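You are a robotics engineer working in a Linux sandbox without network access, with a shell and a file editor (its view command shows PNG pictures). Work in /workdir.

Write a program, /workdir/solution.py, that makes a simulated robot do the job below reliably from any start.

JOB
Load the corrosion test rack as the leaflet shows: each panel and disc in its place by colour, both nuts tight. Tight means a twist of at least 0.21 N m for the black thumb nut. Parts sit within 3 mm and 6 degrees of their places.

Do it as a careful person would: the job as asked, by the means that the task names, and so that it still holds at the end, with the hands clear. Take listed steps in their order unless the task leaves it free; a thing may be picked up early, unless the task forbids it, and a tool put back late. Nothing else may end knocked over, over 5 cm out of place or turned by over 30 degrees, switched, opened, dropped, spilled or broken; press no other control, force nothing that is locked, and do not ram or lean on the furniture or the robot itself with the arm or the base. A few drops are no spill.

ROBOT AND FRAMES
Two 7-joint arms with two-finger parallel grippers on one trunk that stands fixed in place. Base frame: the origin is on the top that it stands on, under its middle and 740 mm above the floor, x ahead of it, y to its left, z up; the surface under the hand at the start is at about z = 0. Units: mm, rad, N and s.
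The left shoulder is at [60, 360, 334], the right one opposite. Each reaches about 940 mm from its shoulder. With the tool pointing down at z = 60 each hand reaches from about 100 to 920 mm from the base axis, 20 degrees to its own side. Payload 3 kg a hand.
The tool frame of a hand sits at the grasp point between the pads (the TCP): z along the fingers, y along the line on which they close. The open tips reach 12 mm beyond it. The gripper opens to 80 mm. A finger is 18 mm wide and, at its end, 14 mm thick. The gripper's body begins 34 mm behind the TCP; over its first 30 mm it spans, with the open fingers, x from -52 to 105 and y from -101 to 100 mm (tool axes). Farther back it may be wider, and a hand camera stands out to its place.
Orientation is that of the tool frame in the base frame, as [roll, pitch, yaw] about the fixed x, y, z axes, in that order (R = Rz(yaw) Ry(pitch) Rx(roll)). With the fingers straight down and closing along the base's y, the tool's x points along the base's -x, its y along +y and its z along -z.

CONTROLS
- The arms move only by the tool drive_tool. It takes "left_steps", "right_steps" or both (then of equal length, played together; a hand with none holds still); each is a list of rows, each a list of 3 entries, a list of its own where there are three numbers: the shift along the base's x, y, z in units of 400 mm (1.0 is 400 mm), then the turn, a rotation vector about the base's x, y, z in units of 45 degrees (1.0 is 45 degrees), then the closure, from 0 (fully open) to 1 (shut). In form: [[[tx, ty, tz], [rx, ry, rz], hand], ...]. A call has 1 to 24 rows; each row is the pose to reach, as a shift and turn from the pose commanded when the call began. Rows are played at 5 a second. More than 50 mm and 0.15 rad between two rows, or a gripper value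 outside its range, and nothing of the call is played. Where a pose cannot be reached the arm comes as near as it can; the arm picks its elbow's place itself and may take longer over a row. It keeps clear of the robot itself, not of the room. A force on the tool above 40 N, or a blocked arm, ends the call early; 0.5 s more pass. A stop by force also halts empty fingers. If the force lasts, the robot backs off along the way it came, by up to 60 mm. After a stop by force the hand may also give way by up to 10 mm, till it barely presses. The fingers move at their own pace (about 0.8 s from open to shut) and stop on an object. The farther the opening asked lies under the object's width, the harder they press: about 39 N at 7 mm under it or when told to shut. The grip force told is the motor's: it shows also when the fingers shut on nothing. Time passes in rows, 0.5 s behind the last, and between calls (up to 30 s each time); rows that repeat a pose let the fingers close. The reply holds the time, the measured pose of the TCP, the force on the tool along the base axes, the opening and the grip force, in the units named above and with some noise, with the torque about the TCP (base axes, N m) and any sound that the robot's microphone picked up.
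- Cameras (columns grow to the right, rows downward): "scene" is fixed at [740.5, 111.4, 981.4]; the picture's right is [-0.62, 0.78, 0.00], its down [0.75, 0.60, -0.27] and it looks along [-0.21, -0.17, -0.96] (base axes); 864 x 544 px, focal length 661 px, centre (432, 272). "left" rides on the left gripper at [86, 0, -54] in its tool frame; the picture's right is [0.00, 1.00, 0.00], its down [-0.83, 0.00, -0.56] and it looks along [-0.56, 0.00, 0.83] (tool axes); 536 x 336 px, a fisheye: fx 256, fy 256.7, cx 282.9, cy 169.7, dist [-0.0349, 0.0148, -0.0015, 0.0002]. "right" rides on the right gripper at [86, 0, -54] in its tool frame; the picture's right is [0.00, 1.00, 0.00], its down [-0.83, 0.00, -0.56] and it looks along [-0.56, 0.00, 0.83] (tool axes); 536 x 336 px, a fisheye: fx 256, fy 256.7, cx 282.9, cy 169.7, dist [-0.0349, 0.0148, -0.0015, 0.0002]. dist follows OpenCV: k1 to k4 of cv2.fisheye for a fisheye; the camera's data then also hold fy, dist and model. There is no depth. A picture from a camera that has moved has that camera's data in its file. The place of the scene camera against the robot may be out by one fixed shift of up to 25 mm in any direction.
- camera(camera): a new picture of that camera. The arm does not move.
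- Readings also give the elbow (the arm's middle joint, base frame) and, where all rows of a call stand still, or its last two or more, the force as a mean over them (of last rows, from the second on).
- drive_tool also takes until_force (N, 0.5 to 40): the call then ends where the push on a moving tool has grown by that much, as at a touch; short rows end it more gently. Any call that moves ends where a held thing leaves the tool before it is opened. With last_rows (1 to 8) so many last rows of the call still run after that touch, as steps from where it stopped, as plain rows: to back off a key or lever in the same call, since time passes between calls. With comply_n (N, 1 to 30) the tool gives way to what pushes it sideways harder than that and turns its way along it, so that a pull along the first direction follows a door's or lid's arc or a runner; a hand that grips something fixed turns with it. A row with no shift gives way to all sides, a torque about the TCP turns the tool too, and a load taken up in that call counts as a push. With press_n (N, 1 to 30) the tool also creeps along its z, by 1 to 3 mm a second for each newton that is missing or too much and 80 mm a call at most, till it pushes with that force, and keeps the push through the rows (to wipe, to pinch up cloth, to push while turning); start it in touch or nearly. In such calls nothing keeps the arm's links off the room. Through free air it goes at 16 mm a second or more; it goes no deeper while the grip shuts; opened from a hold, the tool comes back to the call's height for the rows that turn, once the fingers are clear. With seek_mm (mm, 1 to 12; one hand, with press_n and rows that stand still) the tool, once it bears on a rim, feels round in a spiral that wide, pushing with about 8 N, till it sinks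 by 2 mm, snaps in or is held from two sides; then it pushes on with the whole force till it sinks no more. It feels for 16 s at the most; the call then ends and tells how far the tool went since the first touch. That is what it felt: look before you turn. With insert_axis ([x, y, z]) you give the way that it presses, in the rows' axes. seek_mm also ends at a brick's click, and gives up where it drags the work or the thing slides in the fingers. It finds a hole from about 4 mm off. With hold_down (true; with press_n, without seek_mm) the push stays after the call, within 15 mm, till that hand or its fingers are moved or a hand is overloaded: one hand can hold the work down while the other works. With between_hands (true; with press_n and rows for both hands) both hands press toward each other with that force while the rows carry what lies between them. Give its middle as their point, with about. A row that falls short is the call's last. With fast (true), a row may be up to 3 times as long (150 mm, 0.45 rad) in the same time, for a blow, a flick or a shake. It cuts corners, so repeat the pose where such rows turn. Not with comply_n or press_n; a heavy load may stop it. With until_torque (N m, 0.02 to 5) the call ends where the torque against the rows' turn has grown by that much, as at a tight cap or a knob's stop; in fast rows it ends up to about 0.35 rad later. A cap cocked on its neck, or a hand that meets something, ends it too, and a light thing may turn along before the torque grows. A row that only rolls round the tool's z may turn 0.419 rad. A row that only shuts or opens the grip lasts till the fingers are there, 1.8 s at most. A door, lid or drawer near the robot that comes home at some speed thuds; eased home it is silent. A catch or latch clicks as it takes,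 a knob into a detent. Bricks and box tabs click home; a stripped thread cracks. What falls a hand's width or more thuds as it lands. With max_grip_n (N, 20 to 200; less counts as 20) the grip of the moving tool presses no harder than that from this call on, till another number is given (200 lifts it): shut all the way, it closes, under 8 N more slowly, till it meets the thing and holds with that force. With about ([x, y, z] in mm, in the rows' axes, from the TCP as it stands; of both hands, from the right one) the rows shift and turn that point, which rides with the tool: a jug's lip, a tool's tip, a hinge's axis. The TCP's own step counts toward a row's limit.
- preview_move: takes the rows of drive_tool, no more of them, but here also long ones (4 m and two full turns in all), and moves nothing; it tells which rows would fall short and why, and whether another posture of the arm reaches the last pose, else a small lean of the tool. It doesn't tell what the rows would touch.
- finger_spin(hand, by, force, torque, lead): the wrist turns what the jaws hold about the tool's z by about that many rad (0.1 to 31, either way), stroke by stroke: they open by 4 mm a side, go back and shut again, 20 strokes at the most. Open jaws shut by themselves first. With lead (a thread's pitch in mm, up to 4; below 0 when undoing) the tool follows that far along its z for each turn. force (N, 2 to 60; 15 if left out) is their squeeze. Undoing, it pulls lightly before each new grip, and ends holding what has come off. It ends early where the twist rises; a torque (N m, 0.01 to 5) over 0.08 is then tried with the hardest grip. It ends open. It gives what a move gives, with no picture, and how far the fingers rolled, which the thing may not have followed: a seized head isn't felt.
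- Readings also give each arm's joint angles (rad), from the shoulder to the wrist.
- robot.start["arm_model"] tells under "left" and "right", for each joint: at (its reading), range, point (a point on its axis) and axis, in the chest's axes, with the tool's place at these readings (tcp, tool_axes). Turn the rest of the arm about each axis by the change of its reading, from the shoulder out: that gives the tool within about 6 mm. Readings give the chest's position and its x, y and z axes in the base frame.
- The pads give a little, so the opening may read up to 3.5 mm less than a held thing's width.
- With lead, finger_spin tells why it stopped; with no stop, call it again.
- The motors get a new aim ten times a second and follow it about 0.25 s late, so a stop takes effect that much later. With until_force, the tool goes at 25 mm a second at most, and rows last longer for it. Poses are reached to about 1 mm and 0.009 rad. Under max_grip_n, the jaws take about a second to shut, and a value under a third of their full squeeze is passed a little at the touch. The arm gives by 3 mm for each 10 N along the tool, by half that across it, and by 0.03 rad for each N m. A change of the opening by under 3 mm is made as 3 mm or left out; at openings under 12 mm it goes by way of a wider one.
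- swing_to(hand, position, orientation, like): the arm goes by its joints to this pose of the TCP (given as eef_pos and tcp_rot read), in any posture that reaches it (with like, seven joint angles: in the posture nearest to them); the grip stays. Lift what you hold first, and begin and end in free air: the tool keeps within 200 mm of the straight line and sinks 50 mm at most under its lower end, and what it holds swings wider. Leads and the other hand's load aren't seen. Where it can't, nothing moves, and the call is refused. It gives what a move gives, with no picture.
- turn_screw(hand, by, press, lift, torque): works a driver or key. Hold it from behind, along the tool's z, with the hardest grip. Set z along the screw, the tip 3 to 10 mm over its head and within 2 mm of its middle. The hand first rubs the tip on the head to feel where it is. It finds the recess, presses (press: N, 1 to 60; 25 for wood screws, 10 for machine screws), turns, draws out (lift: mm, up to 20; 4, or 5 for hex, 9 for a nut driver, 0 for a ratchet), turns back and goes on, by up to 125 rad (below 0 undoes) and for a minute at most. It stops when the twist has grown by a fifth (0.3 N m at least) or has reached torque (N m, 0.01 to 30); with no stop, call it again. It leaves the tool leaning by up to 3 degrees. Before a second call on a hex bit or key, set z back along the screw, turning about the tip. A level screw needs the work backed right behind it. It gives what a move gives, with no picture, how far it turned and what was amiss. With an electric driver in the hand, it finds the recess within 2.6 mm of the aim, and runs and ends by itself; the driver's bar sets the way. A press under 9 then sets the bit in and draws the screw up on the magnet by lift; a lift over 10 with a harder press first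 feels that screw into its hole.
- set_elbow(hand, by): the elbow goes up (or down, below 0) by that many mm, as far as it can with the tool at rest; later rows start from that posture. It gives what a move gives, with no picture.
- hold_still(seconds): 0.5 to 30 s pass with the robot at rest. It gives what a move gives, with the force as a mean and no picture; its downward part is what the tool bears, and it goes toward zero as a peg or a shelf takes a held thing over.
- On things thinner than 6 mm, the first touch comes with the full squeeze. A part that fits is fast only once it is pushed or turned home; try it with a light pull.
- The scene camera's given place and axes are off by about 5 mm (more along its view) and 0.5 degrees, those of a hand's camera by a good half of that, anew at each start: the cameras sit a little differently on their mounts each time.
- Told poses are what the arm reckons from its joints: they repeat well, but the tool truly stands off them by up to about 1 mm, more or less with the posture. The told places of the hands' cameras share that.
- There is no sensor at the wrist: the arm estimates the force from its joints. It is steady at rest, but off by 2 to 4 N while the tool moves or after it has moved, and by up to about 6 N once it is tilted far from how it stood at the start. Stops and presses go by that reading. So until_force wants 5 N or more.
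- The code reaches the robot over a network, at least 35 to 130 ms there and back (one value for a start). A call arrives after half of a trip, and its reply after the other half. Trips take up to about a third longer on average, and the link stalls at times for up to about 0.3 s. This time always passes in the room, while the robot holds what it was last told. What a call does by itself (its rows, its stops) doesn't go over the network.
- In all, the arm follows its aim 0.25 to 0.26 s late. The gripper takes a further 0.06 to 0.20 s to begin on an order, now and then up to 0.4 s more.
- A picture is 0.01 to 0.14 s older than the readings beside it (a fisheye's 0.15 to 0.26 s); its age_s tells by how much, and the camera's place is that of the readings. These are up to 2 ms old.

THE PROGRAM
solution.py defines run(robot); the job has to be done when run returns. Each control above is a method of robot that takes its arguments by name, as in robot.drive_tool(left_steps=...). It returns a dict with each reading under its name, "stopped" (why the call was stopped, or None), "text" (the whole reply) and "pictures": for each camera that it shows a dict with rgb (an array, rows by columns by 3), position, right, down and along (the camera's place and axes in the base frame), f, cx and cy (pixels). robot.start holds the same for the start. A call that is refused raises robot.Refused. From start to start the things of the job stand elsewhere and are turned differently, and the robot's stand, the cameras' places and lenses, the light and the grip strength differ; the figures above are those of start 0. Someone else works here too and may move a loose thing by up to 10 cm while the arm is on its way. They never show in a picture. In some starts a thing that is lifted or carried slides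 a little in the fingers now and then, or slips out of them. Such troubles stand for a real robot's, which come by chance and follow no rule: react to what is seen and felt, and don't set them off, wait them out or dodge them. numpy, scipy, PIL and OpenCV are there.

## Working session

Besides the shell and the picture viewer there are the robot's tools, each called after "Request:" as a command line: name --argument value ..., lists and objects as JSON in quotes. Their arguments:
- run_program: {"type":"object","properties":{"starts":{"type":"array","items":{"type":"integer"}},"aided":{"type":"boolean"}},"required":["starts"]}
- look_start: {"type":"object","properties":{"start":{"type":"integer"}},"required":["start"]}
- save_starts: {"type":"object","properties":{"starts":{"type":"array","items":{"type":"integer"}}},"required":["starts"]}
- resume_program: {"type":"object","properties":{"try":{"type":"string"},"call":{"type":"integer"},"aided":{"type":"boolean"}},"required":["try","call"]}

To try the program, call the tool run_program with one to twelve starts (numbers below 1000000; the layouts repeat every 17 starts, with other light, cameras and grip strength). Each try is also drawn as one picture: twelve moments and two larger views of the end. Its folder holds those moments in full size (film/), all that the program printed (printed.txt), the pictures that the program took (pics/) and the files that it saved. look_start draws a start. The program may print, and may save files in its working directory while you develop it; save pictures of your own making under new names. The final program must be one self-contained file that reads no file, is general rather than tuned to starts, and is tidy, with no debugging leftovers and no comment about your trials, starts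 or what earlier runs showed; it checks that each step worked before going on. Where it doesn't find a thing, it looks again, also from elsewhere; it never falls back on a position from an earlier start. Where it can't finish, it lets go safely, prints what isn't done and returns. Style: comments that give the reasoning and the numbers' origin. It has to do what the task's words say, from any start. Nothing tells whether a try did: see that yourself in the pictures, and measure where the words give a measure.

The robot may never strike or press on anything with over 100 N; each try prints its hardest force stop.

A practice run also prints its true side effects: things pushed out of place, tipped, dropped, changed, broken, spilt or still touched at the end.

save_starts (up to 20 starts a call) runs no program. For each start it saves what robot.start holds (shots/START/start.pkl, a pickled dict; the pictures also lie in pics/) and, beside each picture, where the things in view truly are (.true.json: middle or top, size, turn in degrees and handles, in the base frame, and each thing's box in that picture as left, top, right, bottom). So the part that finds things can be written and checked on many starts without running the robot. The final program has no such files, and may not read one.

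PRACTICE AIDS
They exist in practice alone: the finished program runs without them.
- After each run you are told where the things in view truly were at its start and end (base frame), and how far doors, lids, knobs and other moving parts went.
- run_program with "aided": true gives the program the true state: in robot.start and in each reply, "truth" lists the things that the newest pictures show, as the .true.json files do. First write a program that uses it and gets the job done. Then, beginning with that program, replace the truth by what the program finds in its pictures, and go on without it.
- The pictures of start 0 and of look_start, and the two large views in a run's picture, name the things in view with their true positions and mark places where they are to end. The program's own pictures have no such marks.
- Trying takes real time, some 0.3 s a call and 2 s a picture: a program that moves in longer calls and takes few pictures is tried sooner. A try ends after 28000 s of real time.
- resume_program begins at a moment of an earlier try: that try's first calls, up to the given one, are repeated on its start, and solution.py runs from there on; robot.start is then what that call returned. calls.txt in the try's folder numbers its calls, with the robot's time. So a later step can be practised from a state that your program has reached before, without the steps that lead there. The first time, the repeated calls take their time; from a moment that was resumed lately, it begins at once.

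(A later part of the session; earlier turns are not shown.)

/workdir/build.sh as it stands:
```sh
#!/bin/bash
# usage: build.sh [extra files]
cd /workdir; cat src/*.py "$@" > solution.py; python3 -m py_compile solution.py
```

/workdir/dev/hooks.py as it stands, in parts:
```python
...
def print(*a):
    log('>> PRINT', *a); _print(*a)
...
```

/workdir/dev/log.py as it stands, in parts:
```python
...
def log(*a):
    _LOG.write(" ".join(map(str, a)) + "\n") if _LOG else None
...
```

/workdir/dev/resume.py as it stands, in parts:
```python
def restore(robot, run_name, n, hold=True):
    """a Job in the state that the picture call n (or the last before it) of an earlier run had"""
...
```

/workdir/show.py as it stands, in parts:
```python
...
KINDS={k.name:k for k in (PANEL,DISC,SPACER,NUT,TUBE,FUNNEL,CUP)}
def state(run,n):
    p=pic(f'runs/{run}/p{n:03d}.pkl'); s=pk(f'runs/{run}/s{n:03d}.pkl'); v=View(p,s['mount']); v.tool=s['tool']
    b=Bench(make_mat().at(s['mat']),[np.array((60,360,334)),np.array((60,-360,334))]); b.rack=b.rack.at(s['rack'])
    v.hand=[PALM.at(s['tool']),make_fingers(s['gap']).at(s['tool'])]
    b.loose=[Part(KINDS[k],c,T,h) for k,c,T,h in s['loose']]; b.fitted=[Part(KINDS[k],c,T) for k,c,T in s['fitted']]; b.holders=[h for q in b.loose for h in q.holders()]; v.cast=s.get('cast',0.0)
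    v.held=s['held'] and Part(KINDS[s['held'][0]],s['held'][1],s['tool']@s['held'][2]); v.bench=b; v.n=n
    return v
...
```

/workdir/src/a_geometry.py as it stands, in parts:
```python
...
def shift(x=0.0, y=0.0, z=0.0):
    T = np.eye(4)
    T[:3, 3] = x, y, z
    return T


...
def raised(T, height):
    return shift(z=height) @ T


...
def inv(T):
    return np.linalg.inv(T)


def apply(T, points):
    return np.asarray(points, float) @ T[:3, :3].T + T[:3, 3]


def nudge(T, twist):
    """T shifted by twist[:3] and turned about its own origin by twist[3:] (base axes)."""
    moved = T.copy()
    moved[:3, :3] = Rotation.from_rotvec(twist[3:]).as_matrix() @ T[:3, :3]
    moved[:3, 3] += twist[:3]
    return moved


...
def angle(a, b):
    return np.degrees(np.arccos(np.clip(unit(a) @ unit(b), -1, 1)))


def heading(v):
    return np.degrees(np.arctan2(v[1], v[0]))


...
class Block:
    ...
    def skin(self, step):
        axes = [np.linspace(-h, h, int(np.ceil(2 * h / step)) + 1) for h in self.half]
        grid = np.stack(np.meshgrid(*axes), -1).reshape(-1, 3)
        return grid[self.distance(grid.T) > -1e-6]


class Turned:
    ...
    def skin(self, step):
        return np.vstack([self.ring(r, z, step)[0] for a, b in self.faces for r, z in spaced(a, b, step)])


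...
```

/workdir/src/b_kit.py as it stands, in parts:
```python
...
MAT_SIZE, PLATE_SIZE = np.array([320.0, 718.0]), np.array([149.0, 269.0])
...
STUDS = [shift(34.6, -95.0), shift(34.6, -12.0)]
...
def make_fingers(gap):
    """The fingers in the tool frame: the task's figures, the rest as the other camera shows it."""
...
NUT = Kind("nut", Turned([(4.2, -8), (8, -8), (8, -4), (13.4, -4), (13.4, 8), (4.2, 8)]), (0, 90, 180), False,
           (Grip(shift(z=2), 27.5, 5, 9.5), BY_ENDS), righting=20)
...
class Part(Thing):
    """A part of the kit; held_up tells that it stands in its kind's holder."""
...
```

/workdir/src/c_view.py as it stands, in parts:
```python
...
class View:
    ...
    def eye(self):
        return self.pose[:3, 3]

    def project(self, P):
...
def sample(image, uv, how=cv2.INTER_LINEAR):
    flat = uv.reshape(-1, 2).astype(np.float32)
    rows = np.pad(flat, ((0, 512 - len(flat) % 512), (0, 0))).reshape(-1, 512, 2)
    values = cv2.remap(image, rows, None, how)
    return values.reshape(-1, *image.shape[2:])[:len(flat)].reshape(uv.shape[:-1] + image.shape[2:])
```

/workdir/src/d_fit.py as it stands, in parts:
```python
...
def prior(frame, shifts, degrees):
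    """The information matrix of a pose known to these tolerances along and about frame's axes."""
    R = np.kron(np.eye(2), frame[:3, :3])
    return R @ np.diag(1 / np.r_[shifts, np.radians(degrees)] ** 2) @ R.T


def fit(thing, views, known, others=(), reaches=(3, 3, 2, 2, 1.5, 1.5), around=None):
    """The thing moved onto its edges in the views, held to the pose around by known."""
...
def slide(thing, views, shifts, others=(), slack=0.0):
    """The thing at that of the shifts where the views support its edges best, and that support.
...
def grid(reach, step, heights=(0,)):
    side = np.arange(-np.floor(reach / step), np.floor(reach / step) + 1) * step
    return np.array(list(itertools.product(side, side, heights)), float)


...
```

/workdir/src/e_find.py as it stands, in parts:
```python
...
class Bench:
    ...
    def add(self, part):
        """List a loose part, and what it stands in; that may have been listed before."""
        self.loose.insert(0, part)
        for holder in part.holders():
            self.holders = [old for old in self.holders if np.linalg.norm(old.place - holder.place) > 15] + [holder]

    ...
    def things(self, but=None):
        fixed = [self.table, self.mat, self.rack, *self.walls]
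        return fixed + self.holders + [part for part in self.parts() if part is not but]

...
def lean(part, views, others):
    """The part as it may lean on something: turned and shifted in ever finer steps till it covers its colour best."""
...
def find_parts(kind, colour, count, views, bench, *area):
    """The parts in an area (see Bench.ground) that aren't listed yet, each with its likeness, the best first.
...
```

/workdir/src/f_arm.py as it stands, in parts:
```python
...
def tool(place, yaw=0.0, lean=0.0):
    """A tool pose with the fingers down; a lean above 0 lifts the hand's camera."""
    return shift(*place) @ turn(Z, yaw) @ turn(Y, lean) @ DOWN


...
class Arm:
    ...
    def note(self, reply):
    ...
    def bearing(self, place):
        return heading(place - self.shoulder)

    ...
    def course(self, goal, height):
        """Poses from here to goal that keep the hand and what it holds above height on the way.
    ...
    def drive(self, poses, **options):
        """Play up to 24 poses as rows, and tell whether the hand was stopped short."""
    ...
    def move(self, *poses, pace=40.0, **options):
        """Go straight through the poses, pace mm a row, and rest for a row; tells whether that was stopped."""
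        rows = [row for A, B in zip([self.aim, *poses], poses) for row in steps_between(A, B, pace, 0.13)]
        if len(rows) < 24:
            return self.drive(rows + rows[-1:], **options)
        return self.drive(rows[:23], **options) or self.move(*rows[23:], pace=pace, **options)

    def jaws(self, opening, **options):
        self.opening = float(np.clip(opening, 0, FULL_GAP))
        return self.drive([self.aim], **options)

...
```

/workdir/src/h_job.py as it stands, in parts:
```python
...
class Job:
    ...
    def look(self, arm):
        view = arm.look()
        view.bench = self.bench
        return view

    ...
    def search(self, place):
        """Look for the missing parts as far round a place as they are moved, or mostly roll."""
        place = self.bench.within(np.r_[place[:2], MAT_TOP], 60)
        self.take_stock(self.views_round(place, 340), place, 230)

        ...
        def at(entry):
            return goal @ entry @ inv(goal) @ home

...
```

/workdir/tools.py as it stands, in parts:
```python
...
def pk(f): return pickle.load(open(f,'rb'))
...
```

View /workdir/v/m.png

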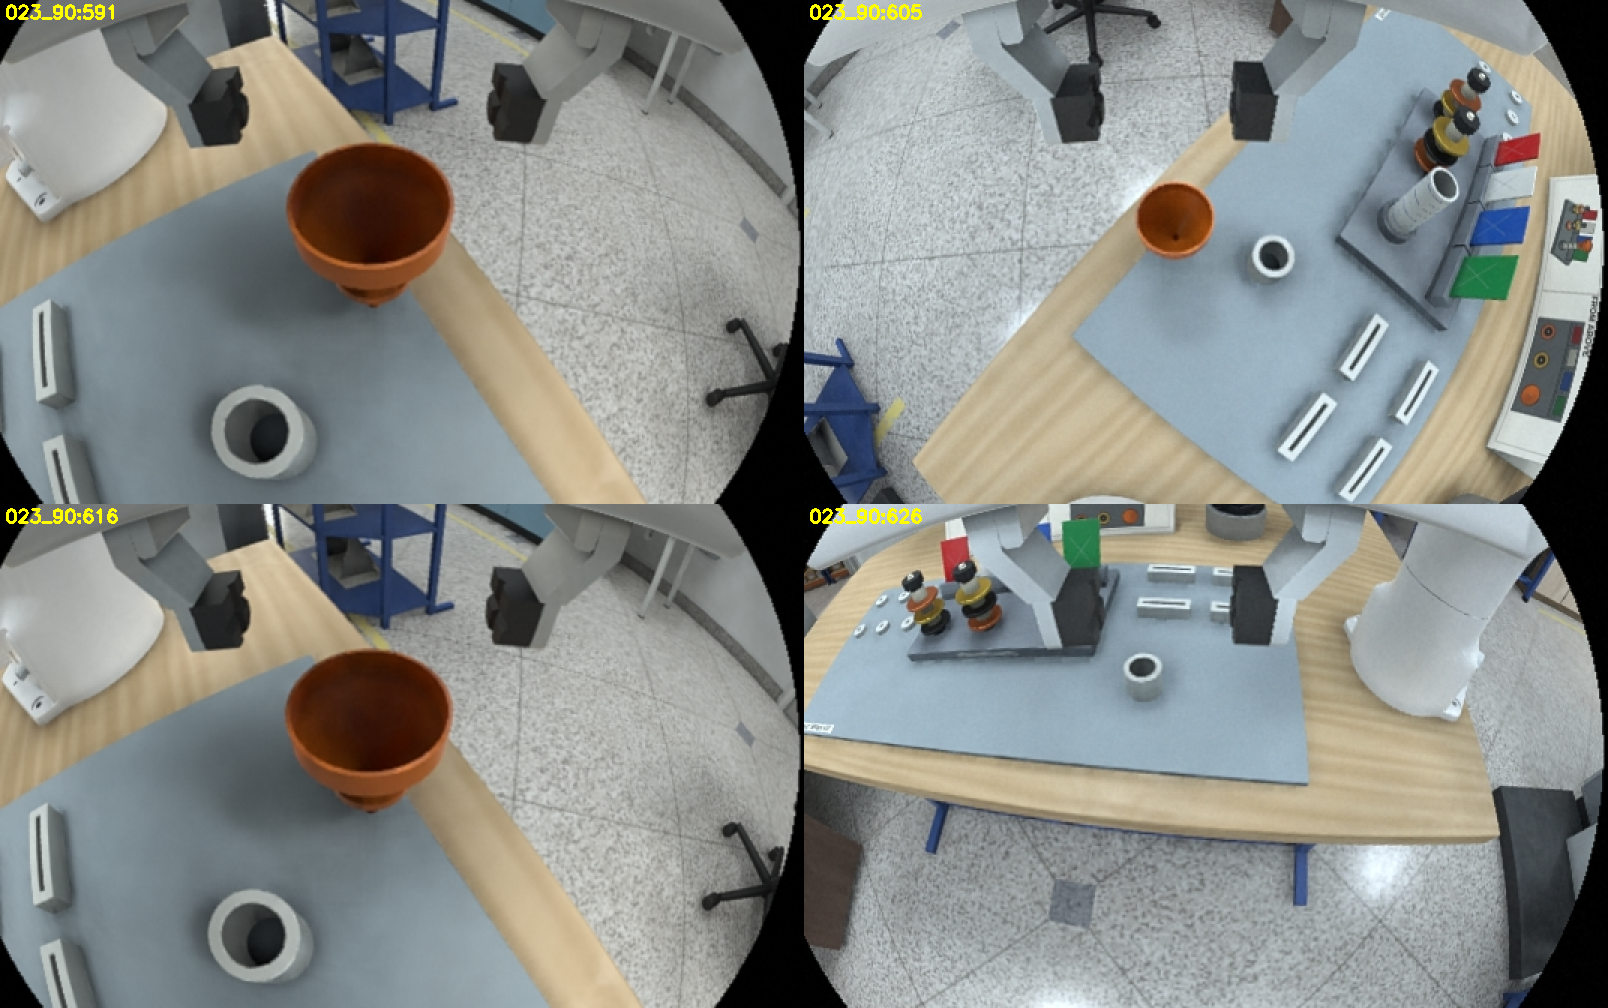

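```bash
cd /workdir
cat > t14.py <<'E'
# planned clearance of fingers to the mat's side for picks on the wood, and whether they were stopped
from show import *
import re
for d in sorted(glob.glob('runs/02[023]_*')):
    run=d.split('/')[-1]
    L=open(d+'/log.txt').read().split('\n')
    for i,l in enumerate(L):
        if l.startswith('>> recognise') and 'raised' not in l and 'panel' not in l:
            n=int(L[i-1].split()[0][1:]); 
            ds=[x for x in L[i+1:i+4] if 'until_force' in x]
            if not ds: continue
            p=np.array(eval(re.search(r' p(\[.*?\])',ds[0]).group(1))); gap=float(re.search(r'gap([\d.]+)',ds[0]).group(1))
            s=pk(f'{d}/s{n:03d}.pkl'); T=s['tool'].copy(); T[:3,3]=p
            tips=make_fingers(gap).at(T).skin(2); tips=tips[tips[:,2]<tips[:,2].min()+5]
            q=apply(inv(s['mat']),tips); out=(np.abs(q[:,:2])-MAT_SIZE/2).max(1).min()
            if tips[:,2].min()<9.5 and out<10: print(run,n,l.split()[3],ds[0].split()[3],'clear',round(out,1),'tipz',tips[:,2].min().round(1),'uv',apply(inv(s['mat']),p)[:2].round(),'yaw',round(heading((inv(s['mat'])@T)[:3,0])),'STOP' if 'stopped' in ds[0] else '')
E
python3 t14.py
```

```text
022_start52 274 spacer r clear 3.8 tipz 2.4 uv [-134. -375.] yaw -97 
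022_start52 393 spacer r clear 2.0 tipz 2.1 uv [ 175. -191.] yaw -173 
022_start52 429 nut l clear -0.6 tipz 3.1 uv [184. -32.] yaw 31 
022_start81 459 nut l clear 1.9 tipz 3.2 uv [180.  94.] yaw 165 
023_start101 459 spacer l clear -65.5 tipz 8.8 uv [121.  20.] yaw 47 
023_start87 338 spacer r clear 1.3 tipz 2.1 uv [  72. -374.] yaw -99 
023_start88 340 spacer r clear 0.0 tipz 8.6 uv [ 104. -371.] yaw -84 STOP
023_start88 360 spacer r clear 2.9 tipz 2.4 uv [ 103. -373.] yaw 85 
023_start90 311 spacer l clear 0.1 tipz 2.3 uv [-171. -214.] yaw -3 
023_start90 364 spacer r clear 4.5 tipz 2.3 uv [  54. -395.] yaw -174 
023_start90 491 spacer l clear -37.0 tipz 9.5 uv [ 155. -126.] yaw 65 
023_start90 509 nut l clear 2.8 tipz 3.4 uv [172. -61.] yaw 1 
023_start92 292 spacer r clear 4.8 tipz 6.4 uv [ 175. -289.] yaw -180 STOP
023_start92 310 spacer r clear 1.0 tipz 8.7 uv [ 172. -288.] yaw -5 STOP
023_start93 274 spacer r clear 2.7 tipz 2.3 uv [-165. -375.] yaw -158 
023_start93 342 spacer r clear 2.3 tipz 2.0 uv [ -47. -373.] yaw 96 
023_start93 396 spacer l clear 1.2 tipz 1.6 uv [ 172. -180.] yaw 6 
023_start93 492 nut l clear 3.5 tipz 3.4 uv [189.  21.] yaw 30 
023_start97 288 spacer r clear 4.0 tipz 2.6 uv [ 166. -394.] yaw -160 
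023_start97 355 spacer r clear 6.2 tipz 2.7 uv [-154. -372.] yaw -113 
023_start97 405 spacer r clear 2.6 tipz 2.5 uv [ 105. -373.] yaw -94 
023_start97 441 nut l clear 1.2 tipz 7.9 uv [190. -88.] yaw 46 STOP
023_start97 500 nut l clear 6.5 tipz 3.3 uv [183. -14.] yaw 12 
023_start98 320 spacer r clear -47.9 tipz 9.4 uv [ 143. -200.] yaw -125 
023_start98 406 spacer r clear -22.8 tipz 9.2 uv [-151. -141.] yaw -5 
023_start98 426 nut l clear 1.4 tipz 3.2 uv [178.  96.] yaw 167 
```

```bash
cd /workdir && cat > t15.py <<'E'
# for every inspection in the logs: rest fit against lean fit
from show import *
import re,time
def insp():
  for d in sorted(glob.glob('runs/02[023]_*')):
    run=d.split('/')[-1]
    L=open(d+'/log.txt').read().split('\n'); k=0
    for i,l in enumerate(L):
        if l.startswith('>> inspect') and not l.endswith('None'):
            ns=[int(x.split()[0][1:]) for x in L[max(0,i-9):i] if ' camera ' in x][-2:]
            w=l.split(); k+=1
            if len(ns)==2 and k<9: yield run,ns,w[2],w[3],np.array([float(x) for x in re.search(r'\[(.*?)\]',l).group(1).split()])
def load(run,ns):
    V=[state(run,n) for n in ns]
    for v in V: v.bench=V[-1].bench
    return V,V[-1].bench
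if __name__=='__main__':
  for run,ns,colour,kind,place in insp():
    if run<'022_start8' or kind in('tube',): continue
    V,b=load(run,ns); K=KINDS[kind]
    f=find_parts(K,colour,1,V,b,place,1.5*K.reach)
    if not f: continue
    p,like=f[0]; t=time.time(); q,l2=lean(p,V,b.things())
    u=apply(inv(b.mat.pose),p.place); edge=(np.abs(u[:2])-MAT_SIZE/2).max()
    print(run[4:],ns[0],colour,kind,f'edge {edge:.0f} rest {like:.2f} t{p.tilt:.0f} lean {l2:.2f} t{q.tilt:.0f} d{np.linalg.norm(q.place-p.place):.1f} {time.time()-t:.1f}s','<<<' if l2>like+0.03 else '',flush=True)
E
timeout 560 python3 t15.py
```

```text
start81 45 orange funnel edge -32 rest 0.70 t1 lean 0.70 t1 d0.1 0.5s 
start81 60 white panel edge -115 rest 0.63 t0 lean 0.55 t1 d0.3 0.5s 
start81 68 black nut edge -43 rest 0.76 t0 lean 0.72 t9 d0.6 0.5s 
start81 76 black nut edge 19 rest 0.71 t0 lean 0.71 t3 d0.3 0.5s 
start81 518 black nut edge -43 rest 0.76 t0 lean 0.58 t56 d2.1 0.5s 
start81 534 black nut edge -43 rest 0.76 t0 lean 0.76 t2 d0.2 0.5s 
start81 549 black nut edge -43 rest 0.75 t0 lean 0.61 t32 d1.5 0.5s 
start101 46 orange funnel edge -91 rest 0.72 t0 lean 0.59 t15 d8.1 0.6s 
start101 63 white spacer edge 24 rest 0.68 t90 lean 0.68 t90 d0.1 0.5s 
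start101 71 black nut edge -32 rest 0.76 t0 lean 0.77 t1 d0.2 0.5s 
start101 78 black nut edge 8 rest 0.56 t0 lean 0.52 t21 d2.3 0.5s 
start101 102 white spacer edge -40 rest 0.60 t90 lean 0.58 t89 d0.3 0.4s 
start101 255 steel disc edge -102 rest 0.74 t0 lean 0.75 t2 d0.5 0.6s 
start101 291 copper disc edge -37 rest 0.80 t0 lean 0.80 t1 d0.1 0.4s 
start87 44 orange funnel edge -18 rest 0.70 t0 lean 0.70 t0 d0.1 0.5s 
start87 60 white spacer edge -16 rest 0.59 t0 lean 0.36 t44 d3.0 0.4s 
start87 68 black nut edge -32 rest 0.77 t0 lean 0.77 t1 d0.1 0.4s 
start87 74 black nut edge -40 rest 0.77 t0 lean 0.77 t1 d0.2 0.3s 
start88 45 orange funnel edge -43 rest 0.71 t1 lean 0.63 t10 d5.0 0.4s 
start88 57 white panel edge -114 rest 0.61 t0 lean 0.42 t8 d5.1 0.4s 
start88 66 black nut edge -25 rest 0.75 t0 lean 0.75 t2 d0.9 0.5s 
start88 73 black nut edge -59 rest 0.75 t0 lean 0.76 t1 d0.7 0.5s 
start88 353 white spacer edge 14 rest 0.72 t0 lean 0.71 t27 d3.8 0.4s 
start90 44 orange funnel edge -19 rest 0.69 t1 lean 0.69 t1 d0.1 0.5s 
start90 61 white panel edge -115 rest 0.61 t0 lean 0.51 t4 d2.9 0.5s 
start90 70 white spacer edge -27 rest 0.59 t0 lean 0.43 t2 d0.7 0.5s 
start90 77 black nut edge -58 rest 0.78 t0 lean 0.77 t1 d0.3 0.4s 
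start90 83 black nut edge 13 rest 0.71 t0 lean 0.49 t32 d3.7 0.4s 
start90 285 white spacer edge -44 rest 0.71 t0 lean 0.72 t2 d0.4 0.4s 
start90 414 copper disc edge -121 rest 0.81 t0 lean 0.81 t0 d0.3 0.4s 
start92 45 orange funnel edge -47 rest 0.68 t1 lean 0.67 t1 d1.0 0.4s 
start92 62 white panel edge -113 rest 0.58 t0 lean 0.44 t7 d4.7 0.5s 
start92 71 white spacer edge 14 rest 0.61 t90 lean 0.59 t81 d0.7 0.4s 
start92 80 black nut edge -36 rest 0.76 t0 lean 0.75 t4 d0.3 0.5s 
start92 87 black nut edge -14 rest 0.75 t0 lean 0.75 t0 d0.3 0.4s 
start92 269 white spacer edge 83 rest 0.69 t0 lean 0.68 t30 d3.7 0.5s 
start92 304 white spacer edge 13 rest 0.69 t0 lean 0.68 t28 d3.8 0.4s 
start93 45 orange funnel edge -33 rest 0.68 t1 lean 0.67 t1 d0.1 0.5s 
start93 60 white panel edge -114 rest 0.57 t1 lean 0.28 t26 d19.1 0.4s 
start93 69 white spacer edge -16 rest 0.46 t0 lean 0.44 t25 d3.7 0.4s 
start93 76 black nut edge 29 rest 0.76 t0 lean 0.76 t3 d0.4 0.4s 
start93 82 black nut edge -14 rest 0.76 t0 lean 0.76 t1 d0.4 0.4s 
start97 47 orange funnel edge -32 rest 0.68 t0 lean 0.68 t0 d0.1 0.4s 
start97 65 white panel edge -115 rest 0.55 t0 lean 0.38 t8 d5.6 0.4s 
start97 74 white spacer edge 74 rest 0.69 t0 lean 0.67 t26 d3.8 0.5s 
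start97 80 white spacer edge 36 rest 0.72 t0 lean 0.68 t29 d3.8 0.4s 
start97 86 white spacer edge -17 rest 0.53 t0 lean 0.48 t57 d5.3 0.5s 
start97 94 black nut edge 23 rest 0.75 t0 lean 0.53 t36 d5.0 0.5s 
start97 100 black nut edge 30 rest 0.76 t0 lean 0.75 t2 d0.2 0.4s 
start98 45 orange funnel edge -32 rest 0.70 t0 lean 0.63 t6 d2.4 0.4s 
start98 60 white spacer edge 103 rest 0.70 t0 lean 0.67 t28 d3.5 0.5s 
start98 66 black nut edge -43 rest 0.74 t0 lean 0.74 t1 d0.7 0.4s 
start98 75 black nut edge 19 rest 0.72 t0 lean 0.70 t10 d1.0 0.4s 
```

```bash
cd /workdir && cat > exp/e31.py <<'E'
def experiment(robot):
    job = restore(robot, '023_start93', 449, hold=False)
    R, L = job.arms
    job.parked.add(L); job.parked.add(R)
    def nut(side='left'):
        robot.camera(camera=side)
        T = [t for t in robot.truth or [] if 'nut' in t['name'] and t['centre'][2] > 80]
        return (T[0]['yaw'], T[0]['centre']) if T else [t['name'][:7] for t in robot.truth]
    log('>> own', nut())
    side = 'left'
    if isinstance(nut(), list):
        side = 'right'
        for yaw in (135, 165, 195, 105):
            R.opening = 60
            path = R.course(tool((560, -290, 130), yaw + 150, 35), 200)
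            R.move(*path)
            log('>> right', yaw, nut('right'))
            if not isinstance(nut('right'), list): break
    start = L.aim
    def stroke(total, step, every):
        L.jaws(0, max_grip_n=200)
        for k, d in enumerate(np.arange(step, total + 0.1, step)):
            L.drive([nudge(start, np.r_[0, 0, 0, 0, 0, -np.radians(d)])])
            log('>> at', d, 'T', L.torque, 'gap', L.gap, nut(side) if k % every == every - 1 else '')
        L.jaws(40); L.drive([L.aim] * 2)
        log('>> open T', L.torque, nut(side))
        L.move(start)
    stroke(90, 3, 3)
    stroke(60, 3, 5)
    for torque in (0.33, 0.33, 0.6):
        L.note(robot.finger_spin(hand='left', by=3, lead=0, force=15, torque=torque)); L.aim = L.pose
        log('>> spin', torque, L.reply['text'][:300], nut(side))
E
./build.sh dev/log.py dev/hooks.py dev/resume.py exp/e31.py; python3 - <<'E'
import json,glob
for f in sorted(glob.glob('/workdir/shots/*/pics/*scene*.true.json')):
    T=json.load(open(f)); T=T if isinstance(T,list) else T.get('things',T)
    odd=[(t['name'],t.get('tilt'),t['centre']) for t in T if isinstance(t,dict) and t.get('tilt',0) not in (0,90,89,91,1,180)]
    if odd: print(f.split('/')[3],odd)
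E
```

```text
(no output)
```

Request:
resume_program --try "023_start93" --call 449 --aided true

```text
start 93: the program ran to its end; ended at 996 s after 41 calls; force stops 0; side effects: salt nut0 is still touched; picture: runs/024_start93/film.png
truly, at the start (base frame, mm): steel disc middle [573.0, -199.0, 20.0], turned 135.0 degrees; nylon spacer middle [739.0, -290.0, 8.0], turned -59.0 degrees; copper disc middle [567.0, -298.0, 20.0], turned 135.0 degrees; nylon spacer middle [567.0, -372.0, 8.0], turned -128.0 degrees; brass disc middle [474.0, -205.0, 20.0], turned 135.0 degrees; nylon spacer middle [649.0, -286.0, 8.0], turned 144.0 degrees; steel disc middle [620.0, -245.0, 20.0], turned 135.0 degrees; nylon spacer middle [735.0, -103.0, 16.0], turned 57.0 degrees; copper disc middle [527.0, -152.0, 20.0], turned 135.0 degrees; nylon spacer middle [598.0, -87.0, 16.0], turned 108.0 degrees; brass disc middle [520.0, -252.0, 20.0], turned 135.0 degrees; nylon spacer middle [669.0, 5.0, 8.0], turned 17.0 degrees; red scribed panel middle [131.0, 131.0, 48.0], turned 135.0 degrees; white scribed panel middle [244.0, 124.0, 48.0], turned 135.0 degrees; blue scribed panel middle [191.0, 71.0, 48.0], turned 135.0 degrees; green scribed panel middle [184.0, 184.0, 48.0], turned 135.0 degrees
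truly, at the end (base frame, mm): steel disc middle [484.0, -61.0, 41.0], turned 176.0 degrees; copper disc middle [425.0, -3.0, 41.0], turned -179.0 degrees; nylon spacer middle [425.0, -3.0, 51.0], turned -73.0 degrees; brass disc middle [425.0, -2.0, 83.0], turned 172.0 degrees; steel disc middle [425.0, -2.0, 62.0], turned -158.0 degrees; copper disc middle [483.0, -61.0, 82.0], turned 125.0 degrees; nylon spacer middle [425.0, -2.0, 93.0], turned -162.0 degrees; brass disc middle [484.0, -61.0, 61.0], turned 168.0 degrees; nylon spacer middle [484.0, -62.0, 93.0], turned 13.0 degrees; red scribed panel middle [421.0, -126.0, 69.0], turned 135.0 degrees; white scribed panel middle [376.0, -80.0, 69.0], turned 135.0 degrees; blue scribed panel middle [331.0, -35.0, 69.0], turned 135.0 degrees; green scribed panel middle [286.0, 10.0, 69.0], turned 135.0 degrees; collector tube middle [370.0, 247.0, 53.0], turned 32.0 degrees; fog funnel middle [275.0, 326.0, 46.0], turned -131.0 degrees; black thumb nut middle [484.0, -61.0, 109.0], turned 49.0 degrees
 stroke
    L.drive([nudge(start, np.r_[0, 0, 0, 0, 0, -np.radians(d)])])
    ~~~~~~~^^^^^^^^^^^^^^^^^^^^^^^^^^^^^^^^^^^^^^^^^^^^^^^^^^^^^^
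  File "solution.py", line 1144, in drive
    self.note(self.robot.drive_tool(**{self.side + "_steps": self.rows(poses)}, **options))
              ~~~~~~~~~~~~~~~~~~~~~^^^^^^^^^^^^^^^^^^^^^^^^^^^^^^^^^^^^^^^^^^^^^^^^^^^^^^^
  File "solution.py", line 2018, in call
    try: r = f(**kw)
             ~^^^^^^
           ~~~~~~~~~~~~^^
Refused: row 1 steps farther than a row can; nothing moved
```

```bash
cd /workdir; grep ">>" runs/024_start93/log.txt | cut -c1-200; tail -40 runs/024_start93/log.txt | grep "^#" | tail -6 | cut -c1-200
```

```text
>> own ['steel d', 'nylon s', 'copper ', 'nylon s', 'brass d', 'nylon s', 'steel d', 'nylon s', 'copper ', 'nylon s', 'brass d', 'nylon s', 'red scr', 'white s', 'blue sc', 'green s']
>> right 135 ['steel d', 'nylon s', 'copper ', 'nylon s', 'brass d', 'nylon s', 'steel d', 'nylon s', 'copper ', 'nylon s', 'brass d', 'nylon s', 'red scr', 'white s', 'blue sc', 'green s']
>> right 165 ['steel d', 'nylon s', 'copper ', 'nylon s', 'brass d', 'nylon s', 'steel d', 'nylon s', 'copper ', 'brass d', 'nylon s', 'red scr', 'white s', 'blue sc', 'green s', 'collect']
>> right 195 ['steel d', 'nylon s', 'copper ', 'nylon s', 'brass d', 'nylon s', 'steel d', 'nylon s', 'copper ', 'nylon s', 'brass d', 'nylon s', 'red scr', 'white s', 'blue sc', 'green s']
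>> right 105 ['steel d', 'nylon s', 'copper ', 'nylon s', 'brass d', 'nylon s', 'steel d', 'nylon s', 'copper ', 'nylon s', 'brass d', 'nylon s', 'red scr', 'white s', 'blue sc', 'green s']
>> at 3.0 T 0.12 gap 26.9 
>> at 6.0 T 0.1 gap 26.9 
>> at 9.0 T -0.06 gap 26.9 ['steel d', 'nylon s', 'copper ', 'nylon s', 'brass d', 'nylon s', 'steel d', 'nylon s', 'copper ', 'brass d', 'nylon s', 'red scr', 'white s', 'blue sc', 'green s', 'collec
>> at 12.0 T 0.03 gap 26.9 
>> at 15.0 T 0.04 gap 26.9 
>> at 18.0 T 0.1 gap 26.9 ['steel d', 'nylon s', 'copper ', 'nylon s', 'brass d', 'nylon s', 'steel d', 'nylon s', 'copper ', 'brass d', 'nylon s', 'red scr', 'white s', 'blue sc', 'green s', 'collect
>> at 21.0 T 0.12 gap 26.9 
>> at 24.0 T 0.01 gap 26.9 
>> at 27.0 T -0.05 gap 26.9 ['steel d', 'nylon s', 'copper ', 'nylon s', 'brass d', 'nylon s', 'steel d', 'nylon s', 'copper ', 'brass d', 'nylon s', 'red scr', 'white s', 'blue sc', 'green s', 'colle
>> at 30.0 T -0.14 gap 26.9 
>> at 33.0 T -0.11 gap 26.9 
>> at 36.0 T -0.09 gap 26.9 ['steel d', 'nylon s', 'copper ', 'nylon s', 'brass d', 'nylon s', 'steel d', 'nylon s', 'copper ', 'nylon s', 'brass d', 'nylon s', 'red scr', 'white s', 'blue sc', 'green
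>> at 39.0 T -0.14 gap 26.9 
>> at 42.0 T -0.09 gap 26.9 
>> at 45.0 T -0.09 gap 26.9 ['steel d', 'nylon s', 'copper ', 'nylon s', 'brass d', 'nylon s', 'steel d', 'nylon s', 'copper ', 'nylon s', 'brass d', 'nylon s', 'red scr', 'white s', 'blue sc', 'green
>> at 48.0 T -0.08 gap 26.9 
>> at 51.0 T -0.11 gap 26.9 
#36 t993 drive l n1  p[483.9, -60.7, 115.6] F[-3.6, -0.4, -0.3] T-0.09 q[-0.4, 1.7, 1.6, 1.9, -1.6, 1.6, -3.6] gap26.9/21  
#37 t994 drive l n1  p[483.9, -60.6, 115.6] F[-3.8, 0.4, -0.3] T-0.09 q[-0.4, 1.7, 1.6, 1.9, -1.6, 1.6, -3.6] gap26.9/21  
#38 camera right
#39 t995 drive l n1  p[483.9, -60.6, 115.6] F[-4.3, 0.5, -0.3] T-0.08 q[-0.4, 1.7, 1.6, 1.9, -1.6, 1.6, -3.6] gap26.9/21  
#40 t996 drive l n1  p[483.9, -60.6, 115.6] F[-4.4, 0.0, -0.3] T-0.11 q[-0.4, 1.7, 1.6, 1.9, -1.6, 1.6, -3.6] gap26.9/21  
#41 drive_tool REFUSED row 1 steps farther than a row can; nothing moved
```

```bash
cd /workdir && grep "^#.* l " runs/024_start93/log.txt | cut -c1-150 | head -12; for s in 93 98 87 88; do echo == $s; grep -A2 "finge [lr]" runs/023_start$s/log.txt | grep "^#" | sed 's/by=31 lead=1.5 force=15 torque=0.33//; s/ F\[[^]]*\]//' | cut -c1-130 | head -8; done; grep -B2 -m1 "finge l" runs/023_start93/log.txt | cut -c1-170; python3 - <<'E'
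import pickle
s=pickle.load(open('/workdir/shots/0/start.pkl','rb')); print(s['arm_model']['left']['range']); print(s['arm_model']['right']['range'])
E
```

```text
#18 t982 drive l n1 max_grip_n=200 p[484.1, -60.5, 115.7] F[0.1, 0.1, 0.0] T0.01 q[-0.1, 0.7, 0.9, 2.0, -0.8, 0.9, -3.4] gap26.9/21  
#19 t983 drive l n1  p[484.2, -60.5, 115.7] F[0.6, 0.2, -0.2] T0.12 q[-0.1, 0.7, 0.9, 2.0, -0.8, 0.9, -3.4] gap26.9/21  
#20 t984 drive l n1  p[484.2, -60.5, 115.7] F[0.1, -0.6, 0.1] T0.1 q[-0.1, 0.7, 0.9, 2.0, -0.8, 0.9, -3.5] gap26.9/21  
#21 t984 drive l n1  p[484.2, -60.5, 115.7] F[0.2, 0.2, -0.1] T-0.06 q[-0.1, 0.8, 1.0, 2.0, -0.8, 0.9, -3.5] gap26.9/21  
#23 t985 drive l n1  p[484.2, -60.5, 115.6] F[0.2, 1.0, -0.3] T0.03 q[-0.1, 0.8, 1.0, 2.0, -0.8, 0.9, -3.6] gap26.9/20  
#24 t986 drive l n1  p[484.2, -60.5, 115.6] F[-0.3, 1.5, 0.5] T0.04 q[-0.1, 0.8, 1.0, 2.0, -0.8, 0.9, -3.6] gap26.9/21  
#25 t987 drive l n1  p[484.3, -60.5, 115.6] F[0.7, 1.2, 0.3] T0.1 q[-0.2, 0.8, 1.0, 2.0, -0.9, 0.9, -3.6] gap26.9/21  
#27 t987 drive l n1  p[484.4, -60.1, 115.6] F[-0.1, 3.6, 1.2] T0.12 q[-0.2, 0.9, 1.1, 2.0, -1.0, 1.0, -3.6] gap26.9/21  
#28 t988 drive l n1  p[484.3, -59.7, 115.5] F[-0.4, 2.9, 1.1] T0.01 q[-0.3, 1.0, 1.2, 2.0, -1.1, 1.1, -3.6] gap26.9/21  
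#29 t989 drive l n1  p[484.2, -60.0, 115.5] F[0.5, 2.2, -0.4] T-0.05 q[-0.3, 1.2, 1.3, 1.9, -1.3, 1.2, -3.6] gap26.9/21  
#31 t990 drive l n1  p[483.9, -60.7, 115.6] F[-3.4, 1.7, -0.3] T-0.14 q[-0.4, 1.7, 1.6, 1.9, -1.6, 1.6, -3.6] gap26.9/20  
#32 t991 drive l n1  p[483.9, -60.7, 115.6] F[-3.8, -0.6, -0.1] T-0.11 q[-0.4, 1.7, 1.6, 1.9, -1.6, 1.6, -3.6] gap26.9/21  
== 93
#448 t891 finge l n0  p[484.0, -61.4, 119.6] T0.09 q[-0.1, 0.7, 0.9, 2.0, -0.8, 0.8, -3.4] gap41.6/0  {'fingers rolled': 17.977, '
#449 t959 finge l n0  p[484.1, -60.4, 115.9] T0.0 q[-0.1, 0.7, 0.9, 2.0, -0.8, 0.9, -3.4] gap41.6/0  {'fingers rolled': 18.85, 'st
#450 t981 finge l n0  p[483.7, -61.4, 115.9] T0.2 q[0.4, 0.5, 0.4, 2.0, -0.3, 0.7, -0.5] gap41.6/0 the twist at the wrist rose to 
#451 t982 drive l n1  p[483.7, -61.4, 115.9] T0.19 q[0.4, 0.5, 0.4, 2.0, -0.3, 0.7, -0.5] gap26.9/22  
#452 t984 drive l n6  p[483.6, -61.3, 115.9] T0.4 q[0.4, 0.5, 0.4, 2.0, -0.3, 0.7, -0.7] gap26.9/22  
#505 t1112 finge l n0  p[424.8, -2.2, 119.7] T0.08 q[-0.3, 0.5, 1.0, 2.3, -0.8, 0.7, -3.5] gap41.6/0  {'fingers rolled': 18.151, '
#506 t1181 finge l n0  p[424.6, -1.2, 115.1] T0.05 q[-0.3, 0.6, 1.0, 2.3, -0.8, 0.7, -3.5] gap41.6/0  {'fingers rolled': 18.85, 's
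#507 t1203 finge l n0  p[424.5, -2.9, 115.1] T0.01 q[0.2, 0.3, 0.5, 2.3, -0.3, 0.5, -0.7] gap41.6/0 the twist at the wrist rose to
== 98
#438 t850 finge l n0  p[499.2, -84.7, 119.8] T0.01 q[-0.0, 0.8, 0.9, 1.9, -0.8, 0.9, -3.4] gap41.8/0  {'fingers rolled': 17.977, '
#439 t910 finge l n0  p[499.1, -84.2, 117.1] T0.06 q[-0.0, 0.8, 0.9, 1.9, -0.8, 0.9, -3.4] gap41.8/0  {'fingers rolled': 15.708, '
#440 t944 finge l n0  p[499.0, -85.0, 116.1] T-0.04 q[0.4, 0.6, 0.4, 1.9, -0.3, 0.7, -0.8] gap41.9/0 the twist at the wrist rose t
#441 t946 drive l n1  p[499.0, -85.0, 116.1] T0.02 q[0.4, 0.6, 0.4, 1.9, -0.3, 0.7, -0.8] gap26.9/24  
#442 t948 drive l n6  p[499.0, -85.1, 116.2] T0.29 q[0.4, 0.6, 0.4, 1.9, -0.4, 0.7, -0.9] gap27.4/24  
#486 t1069 finge l n0  p[498.1, -85.1, 120.3] T-0.12 q[0.3, 0.6, 0.6, 1.9, -0.4, 0.8, -1.4] gap41.9/0  {'fingers rolled': 14.312, 
#487 t1130 finge l n0  p[497.2, -86.6, 120.8] T0.01 q[0.4, 0.6, 0.5, 1.9, -0.3, 0.7, -0.9] gap41.6/0 the twist at the wrist rose t
#488 t1130 drive l n1  p[497.2, -86.7, 120.8] T-0.09 q[0.4, 0.6, 0.5, 1.9, -0.3, 0.7, -0.9] gap26.6/24  
== 87
#437 t859 finge l n0  p[484.1, -62.0, 119.5] T0.05 q[-0.0, 0.7, 0.9, 2.0, -0.7, 0.8, -3.4] gap41.8/0  {'fingers rolled': 17.977, '
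#438 t920 finge l n0  p[483.2, -60.8, 116.4] T-0.08 q[-0.1, 0.7, 0.9, 2.0, -0.8, 0.8, -3.4] gap41.8/0  {'fingers rolled': 15.708, 
#439 t955 finge l n0  p[483.1, -60.2, 115.5] T0.0 q[0.4, 0.5, 0.4, 2.0, -0.3, 0.7, -0.7] gap42.1/0 the twist at the wrist rose to 
#440 t956 drive l n1  p[483.2, -60.2, 115.5] T0.08 q[0.4, 0.5, 0.4, 2.0, -0.3, 0.7, -0.7] gap26.8/28  
#441 t958 drive l n6  p[483.4, -60.1, 115.5] T0.26 q[0.3, 0.5, 0.5, 2.0, -0.4, 0.7, -0.9] gap27.2/28  
#473 t1058 finge l n0  p[424.1, -1.7, 119.1] T0.09 q[-0.3, 0.5, 1.0, 2.3, -0.8, 0.7, -3.5] gap42.5/0  {'fingers rolled': 18.151, '
#474 t1118 finge l n0  p[423.9, -1.3, 115.9] T-0.18 q[-0.3, 0.6, 1.0, 2.3, -0.8, 0.7, -3.5] gap42.6/0  {'fingers rolled': 15.708, 
#475 t1165 finge l n0  p[423.7, -1.5, 116.3] T-0.01 q[0.1, 0.3, 0.6, 2.3, -0.4, 0.6, -1.3] gap42.7/0 the twist at the wrist rose t
== 88
#458 t893 finge r n0  p[500.0, -284.6, 119.7] T0.08 q[0.2, 0.1, -0.1, 2.6, -0.0, 0.4, 1.7] gap43.3/0  {'fingers rolled': 19.024, '
#459 t956 finge r n0  p[500.1, -285.3, 116.7] T0.04 q[0.2, 0.1, -0.1, 2.6, 0.0, 0.5, 1.7] gap42.9/0  {'fingers rolled': 15.708, 's
#460 t997 finge r n0  p[500.2, -284.1, 115.5] T0.11 q[-0.0, 0.1, 0.2, 2.6, -0.1, 0.4, -1.0] gap41.8/0 the twist at the wrist rose 
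#461 t999 drive r n1  p[500.1, -284.1, 115.5] T0.11 q[-0.0, 0.1, 0.2, 2.6, -0.1, 0.4, -1.0] gap26.6/37  
#462 t1001 drive r n6  p[500.4, -284.1, 115.4] T0.7 q[-0.0, 0.1, 0.2, 2.6, -0.1, 0.4, -0.8] gap26.6/37  
#490 t1114 finge r n0  p[500.1, -202.4, 116.7] T0.09 q[0.4, 0.2, -0.0, 2.5, 0.0, 0.4, 1.8] gap41.8/0  {'fingers rolled': 19.024, '
#491 t1176 finge r n0  p[500.1, -202.5, 113.5] T-0.24 q[0.4, 0.2, -0.1, 2.5, 0.0, 0.4, 1.8] gap41.8/0  {'fingers rolled': 15.708, 
#492 t1212 finge r n0  p[500.0, -202.6, 112.6] T-0.11 q[0.1, 0.2, 0.2, 2.5, -0.1, 0.4, -0.4] gap41.8/0 the twist at the wrist rose
#446 t829 drive l n1  p[483.5, -61.3, 123.3] F[-0.7, 0.8, 0.0] T0.36 q[0.3, 0.5, 0.5, 2.0, -0.3, 0.7, -1.4] gap34.6/0  
#447 t830 drive l n2  p[483.3, -61.5, 123.4] F[-0.9, 1.0, 0.1] T0.19 q[0.3, 0.5, 0.4, 2.0, -0.3, 0.7, -1.4] gap34.6/0  
#448 t891 finge l n0 by=31 lead=1.5 force=15 torque=0.33 p[484.0, -61.4, 119.6] F[-0.6, -0.1, -0.8] T0.09 q[-0.1, 0.7, 0.9, 2.0, -0.8, 0.8, -3.4] gap41.6/0  {'fingers rol
[[-2.86234, 2.86234], [-1.72788, 1.72788], [-2.86234, 2.86234], [0.10472, 3.03687], [-2.86234, 2.86234], [-0.57596, 3.12414], [-3.64774, 2.07694]]
[[-2.86234, 2.86234], [-1.72788, 1.72788], [-2.86234, 2.86234], [0.10472, 3.03687], [-2.86234, 2.86234], [-0.57596, 3.12414], [-3.64774, 2.07694]]
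```

```bash
cd /workdir && cat > exp/e31.py <<'E'
def experiment(robot):
    job = restore(robot, '023_start93', 449, hold=False)
    R, L = job.arms
    L.note(robot.finger_spin(hand='left', by=31, lead=1.5, force=15, torque=0.33)); L.aim = L.pose
    log('>> spin', L.reply['stopped'])
    L.opening = 38
    place = L.aim[:3, 3].copy(); yaw = L.bearing(place) + L.mid_roll + 50
    def phase():
        back = L.aim
        pose = tool((0, 0, 0), yaw - 50, 30); cam = pose @ L.camera
        pose = shift(*(place - cam[:3, 3] - 150 * cam[:3, 2])) @ pose
        L.move(raised(L.aim, 40), pose); v = job.look(L)
        L.move(raised(back, 40), back)
        nut = Part(NUT, 'black', job.bench.rack.pose @ STUDS[0] @ shift(z=109))
        nut = fit(slide(nut, [v], grid(4, 1))[0], [v], prior(np.eye(4), (3, 3, 0.5), (.1, .1, .1)))
        a = np.radians(np.arange(0, 360, 2)); P = nut.place + np.c_[13.4 * np.cos(a), 13.4 * np.sin(a), 8 + 0 * a]
        g = sample(v.smooth, v.project(P)).mean(1)
        log('>> phase', round(np.degrees(np.angle((g * np.exp(12j * a)).sum())) / 12, 1), round(abs((g * np.exp(12j * a)).mean()), 1))
    L.move(tool(place, yaw)); phase()
    for stroke in (6, 10):
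        out = []
        for k in range(12):
            start = tool(place, yaw - 5 * k)
            L.move(start); L.jaws(0, max_grip_n=200); g0 = L.gap
            L.drive([nudge(start, np.r_[0, 0, 0, 0, 0, -np.radians(d)]) for d in (stroke / 3, stroke * 2 / 3, stroke, stroke)])
            loaded, g1 = L.torque, L.gap
            L.jaws(38); L.drive([L.aim] * 2)
            out.append(f'{loaded - L.torque:.2f}({g0},{g1})')
        log('>> strokes', stroke, *out); phase()
    for limit in (0.3, 0.4, 0.5):
        start = tool(place, yaw); L.move(start); L.jaws(0)
        L.drive([nudge(start, np.r_[0, 0, 0, 0, 0, -np.radians(d)]) for d in range(2, 48, 2)], until_torque=limit)
        why, loaded = L.reply['stopped'], L.torque
        L.jaws(38); L.drive([L.aim] * 2)
        log('>> until', limit, why, round(loaded - L.torque, 2))
    phase()
    L.move(raised(L.aim, 60))
E
./build.sh dev/log.py dev/hooks.py dev/resume.py exp/e31.py
```

```text
(no output)
```

Request:
resume_program --try "023_start93" --call 449 --aided true

```text
start 93: the program ran to its end; ended at 1157 s after 152 calls; force stops 0; side effects: none; picture: runs/025_start93/film.png
truly, at the start (base frame, mm): steel disc middle [573.0, -199.0, 20.0], turned 135.0 degrees; nylon spacer middle [739.0, -290.0, 8.0], turned -59.0 degrees; copper disc middle [567.0, -298.0, 20.0], turned 135.0 degrees; nylon spacer middle [567.0, -372.0, 8.0], turned -128.0 degrees; brass disc middle [474.0, -205.0, 20.0], turned 135.0 degrees; nylon spacer middle [649.0, -286.0, 8.0], turned 144.0 degrees; steel disc middle [620.0, -245.0, 20.0], turned 135.0 degrees; nylon spacer middle [735.0, -103.0, 16.0], turned 57.0 degrees; copper disc middle [527.0, -152.0, 20.0], turned 135.0 degrees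; nylon spacer middle [598.0, -87.0, 16.0], turned 108.0 degrees; brass disc middle [520.0, -252.0, 20.0], turned 135.0 degrees; nylon spacer middle [669.0, 5.0, 8.0], turned 17.0 degrees; red scribed panel middle [131.0, 131.0, 48.0], turned 135.0 degrees; white scribed panel middle [244.0, 124.0, 48.0], turned 135.0 degrees; blue scribed panel middle [191.0, 71.0, 48.0], turned 135.0 degrees; green scribed panel middle [184.0, 184.0, 48.0], turned 135.0 degrees
truly, at the end (base frame, mm): steel disc middle [484.0, -61.0, 40.0], turned 176.0 degrees; nylon spacer middle [483.0, -61.0, 72.0], turned -19.0 degrees; copper disc middle [425.0, -3.0, 41.0], turned -179.0 degrees; nylon spacer middle [425.0, -2.0, 51.0], turned -73.0 degrees; brass disc middle [425.0, -2.0, 83.0], turned 172.0 degrees; nylon spacer middle [425.0, -3.0, 72.0], turned -32.0 degrees; steel disc middle [425.0, -2.0, 62.0], turned -158.0 degrees; nylon spacer middle [484.0, -61.0, 51.0], turned 132.0 degrees; copper disc middle [484.0, -61.0, 82.0], turned 125.0 degrees; nylon spacer middle [425.0, -2.0, 93.0], turned -162.0 degrees; brass disc middle [484.0, -61.0, 61.0], turned 169.0 degrees; nylon spacer middle [484.0, -61.0, 93.0], turned 13.0 degrees; red scribed panel middle [422.0, -125.0, 69.0], turned 135.0 degrees; white scribed panel middle [376.0, -80.0, 69.0], turned 135.0 degrees; blue scribed panel middle [331.0, -35.0, 69.0], turned 135.0 degrees; green scribed panel middle [286.0, 10.0, 69.0], turned 135.0 degrees
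```

```bash
cd /workdir && d=$(ls -d runs/* | tail -1); echo $d; grep ">>" $d/log.txt | cut -c1-260
```

```text
runs/025_start93
>> spin the twist at the wrist rose to the torque asked for
>> phase 6.5 9.5
>> strokes 6 0.12(27.3,27.3) 0.03(27.3,26.9) 0.16(26.9,26.9) 0.29(26.9,26.9) 0.31(26.9,26.9) 0.24(26.9,27.3) 0.15(27.3,27.6) 0.16(27.6,27.3) 0.07(27.3,26.9) 0.24(27.3,26.9) 0.12(26.9,26.9) 0.20(26.9,27.3)
>> phase -1.9 9.0
>> strokes 10 0.08(27.3,27.3) 0.15(27.6,27.3) -0.04(27.3,26.9) 0.31(27.3,26.9) 0.20(26.9,27.3) 0.16(26.9,27.6) 0.12(27.3,27.6) 0.09(27.3,27.3) 0.00(27.3,26.9) 0.41(27.3,26.9) 0.21(26.9,27.3) 0.10(26.9,27.3)
>> phase -2.9 9.2
>> until 0.3 stopped in row 5 (left hand): the torque grew by the amount asked; the commanded pose is now the measured one -0.07
>> until 0.4 stopped in row 3 (left hand): the torque grew by the amount asked; the commanded pose is now the measured one -0.05
>> until 0.5 stopped in row 14 (left hand): the torque grew by the amount asked; the commanded pose is now the measured one 0.03
>> phase -3.5 9.3
```

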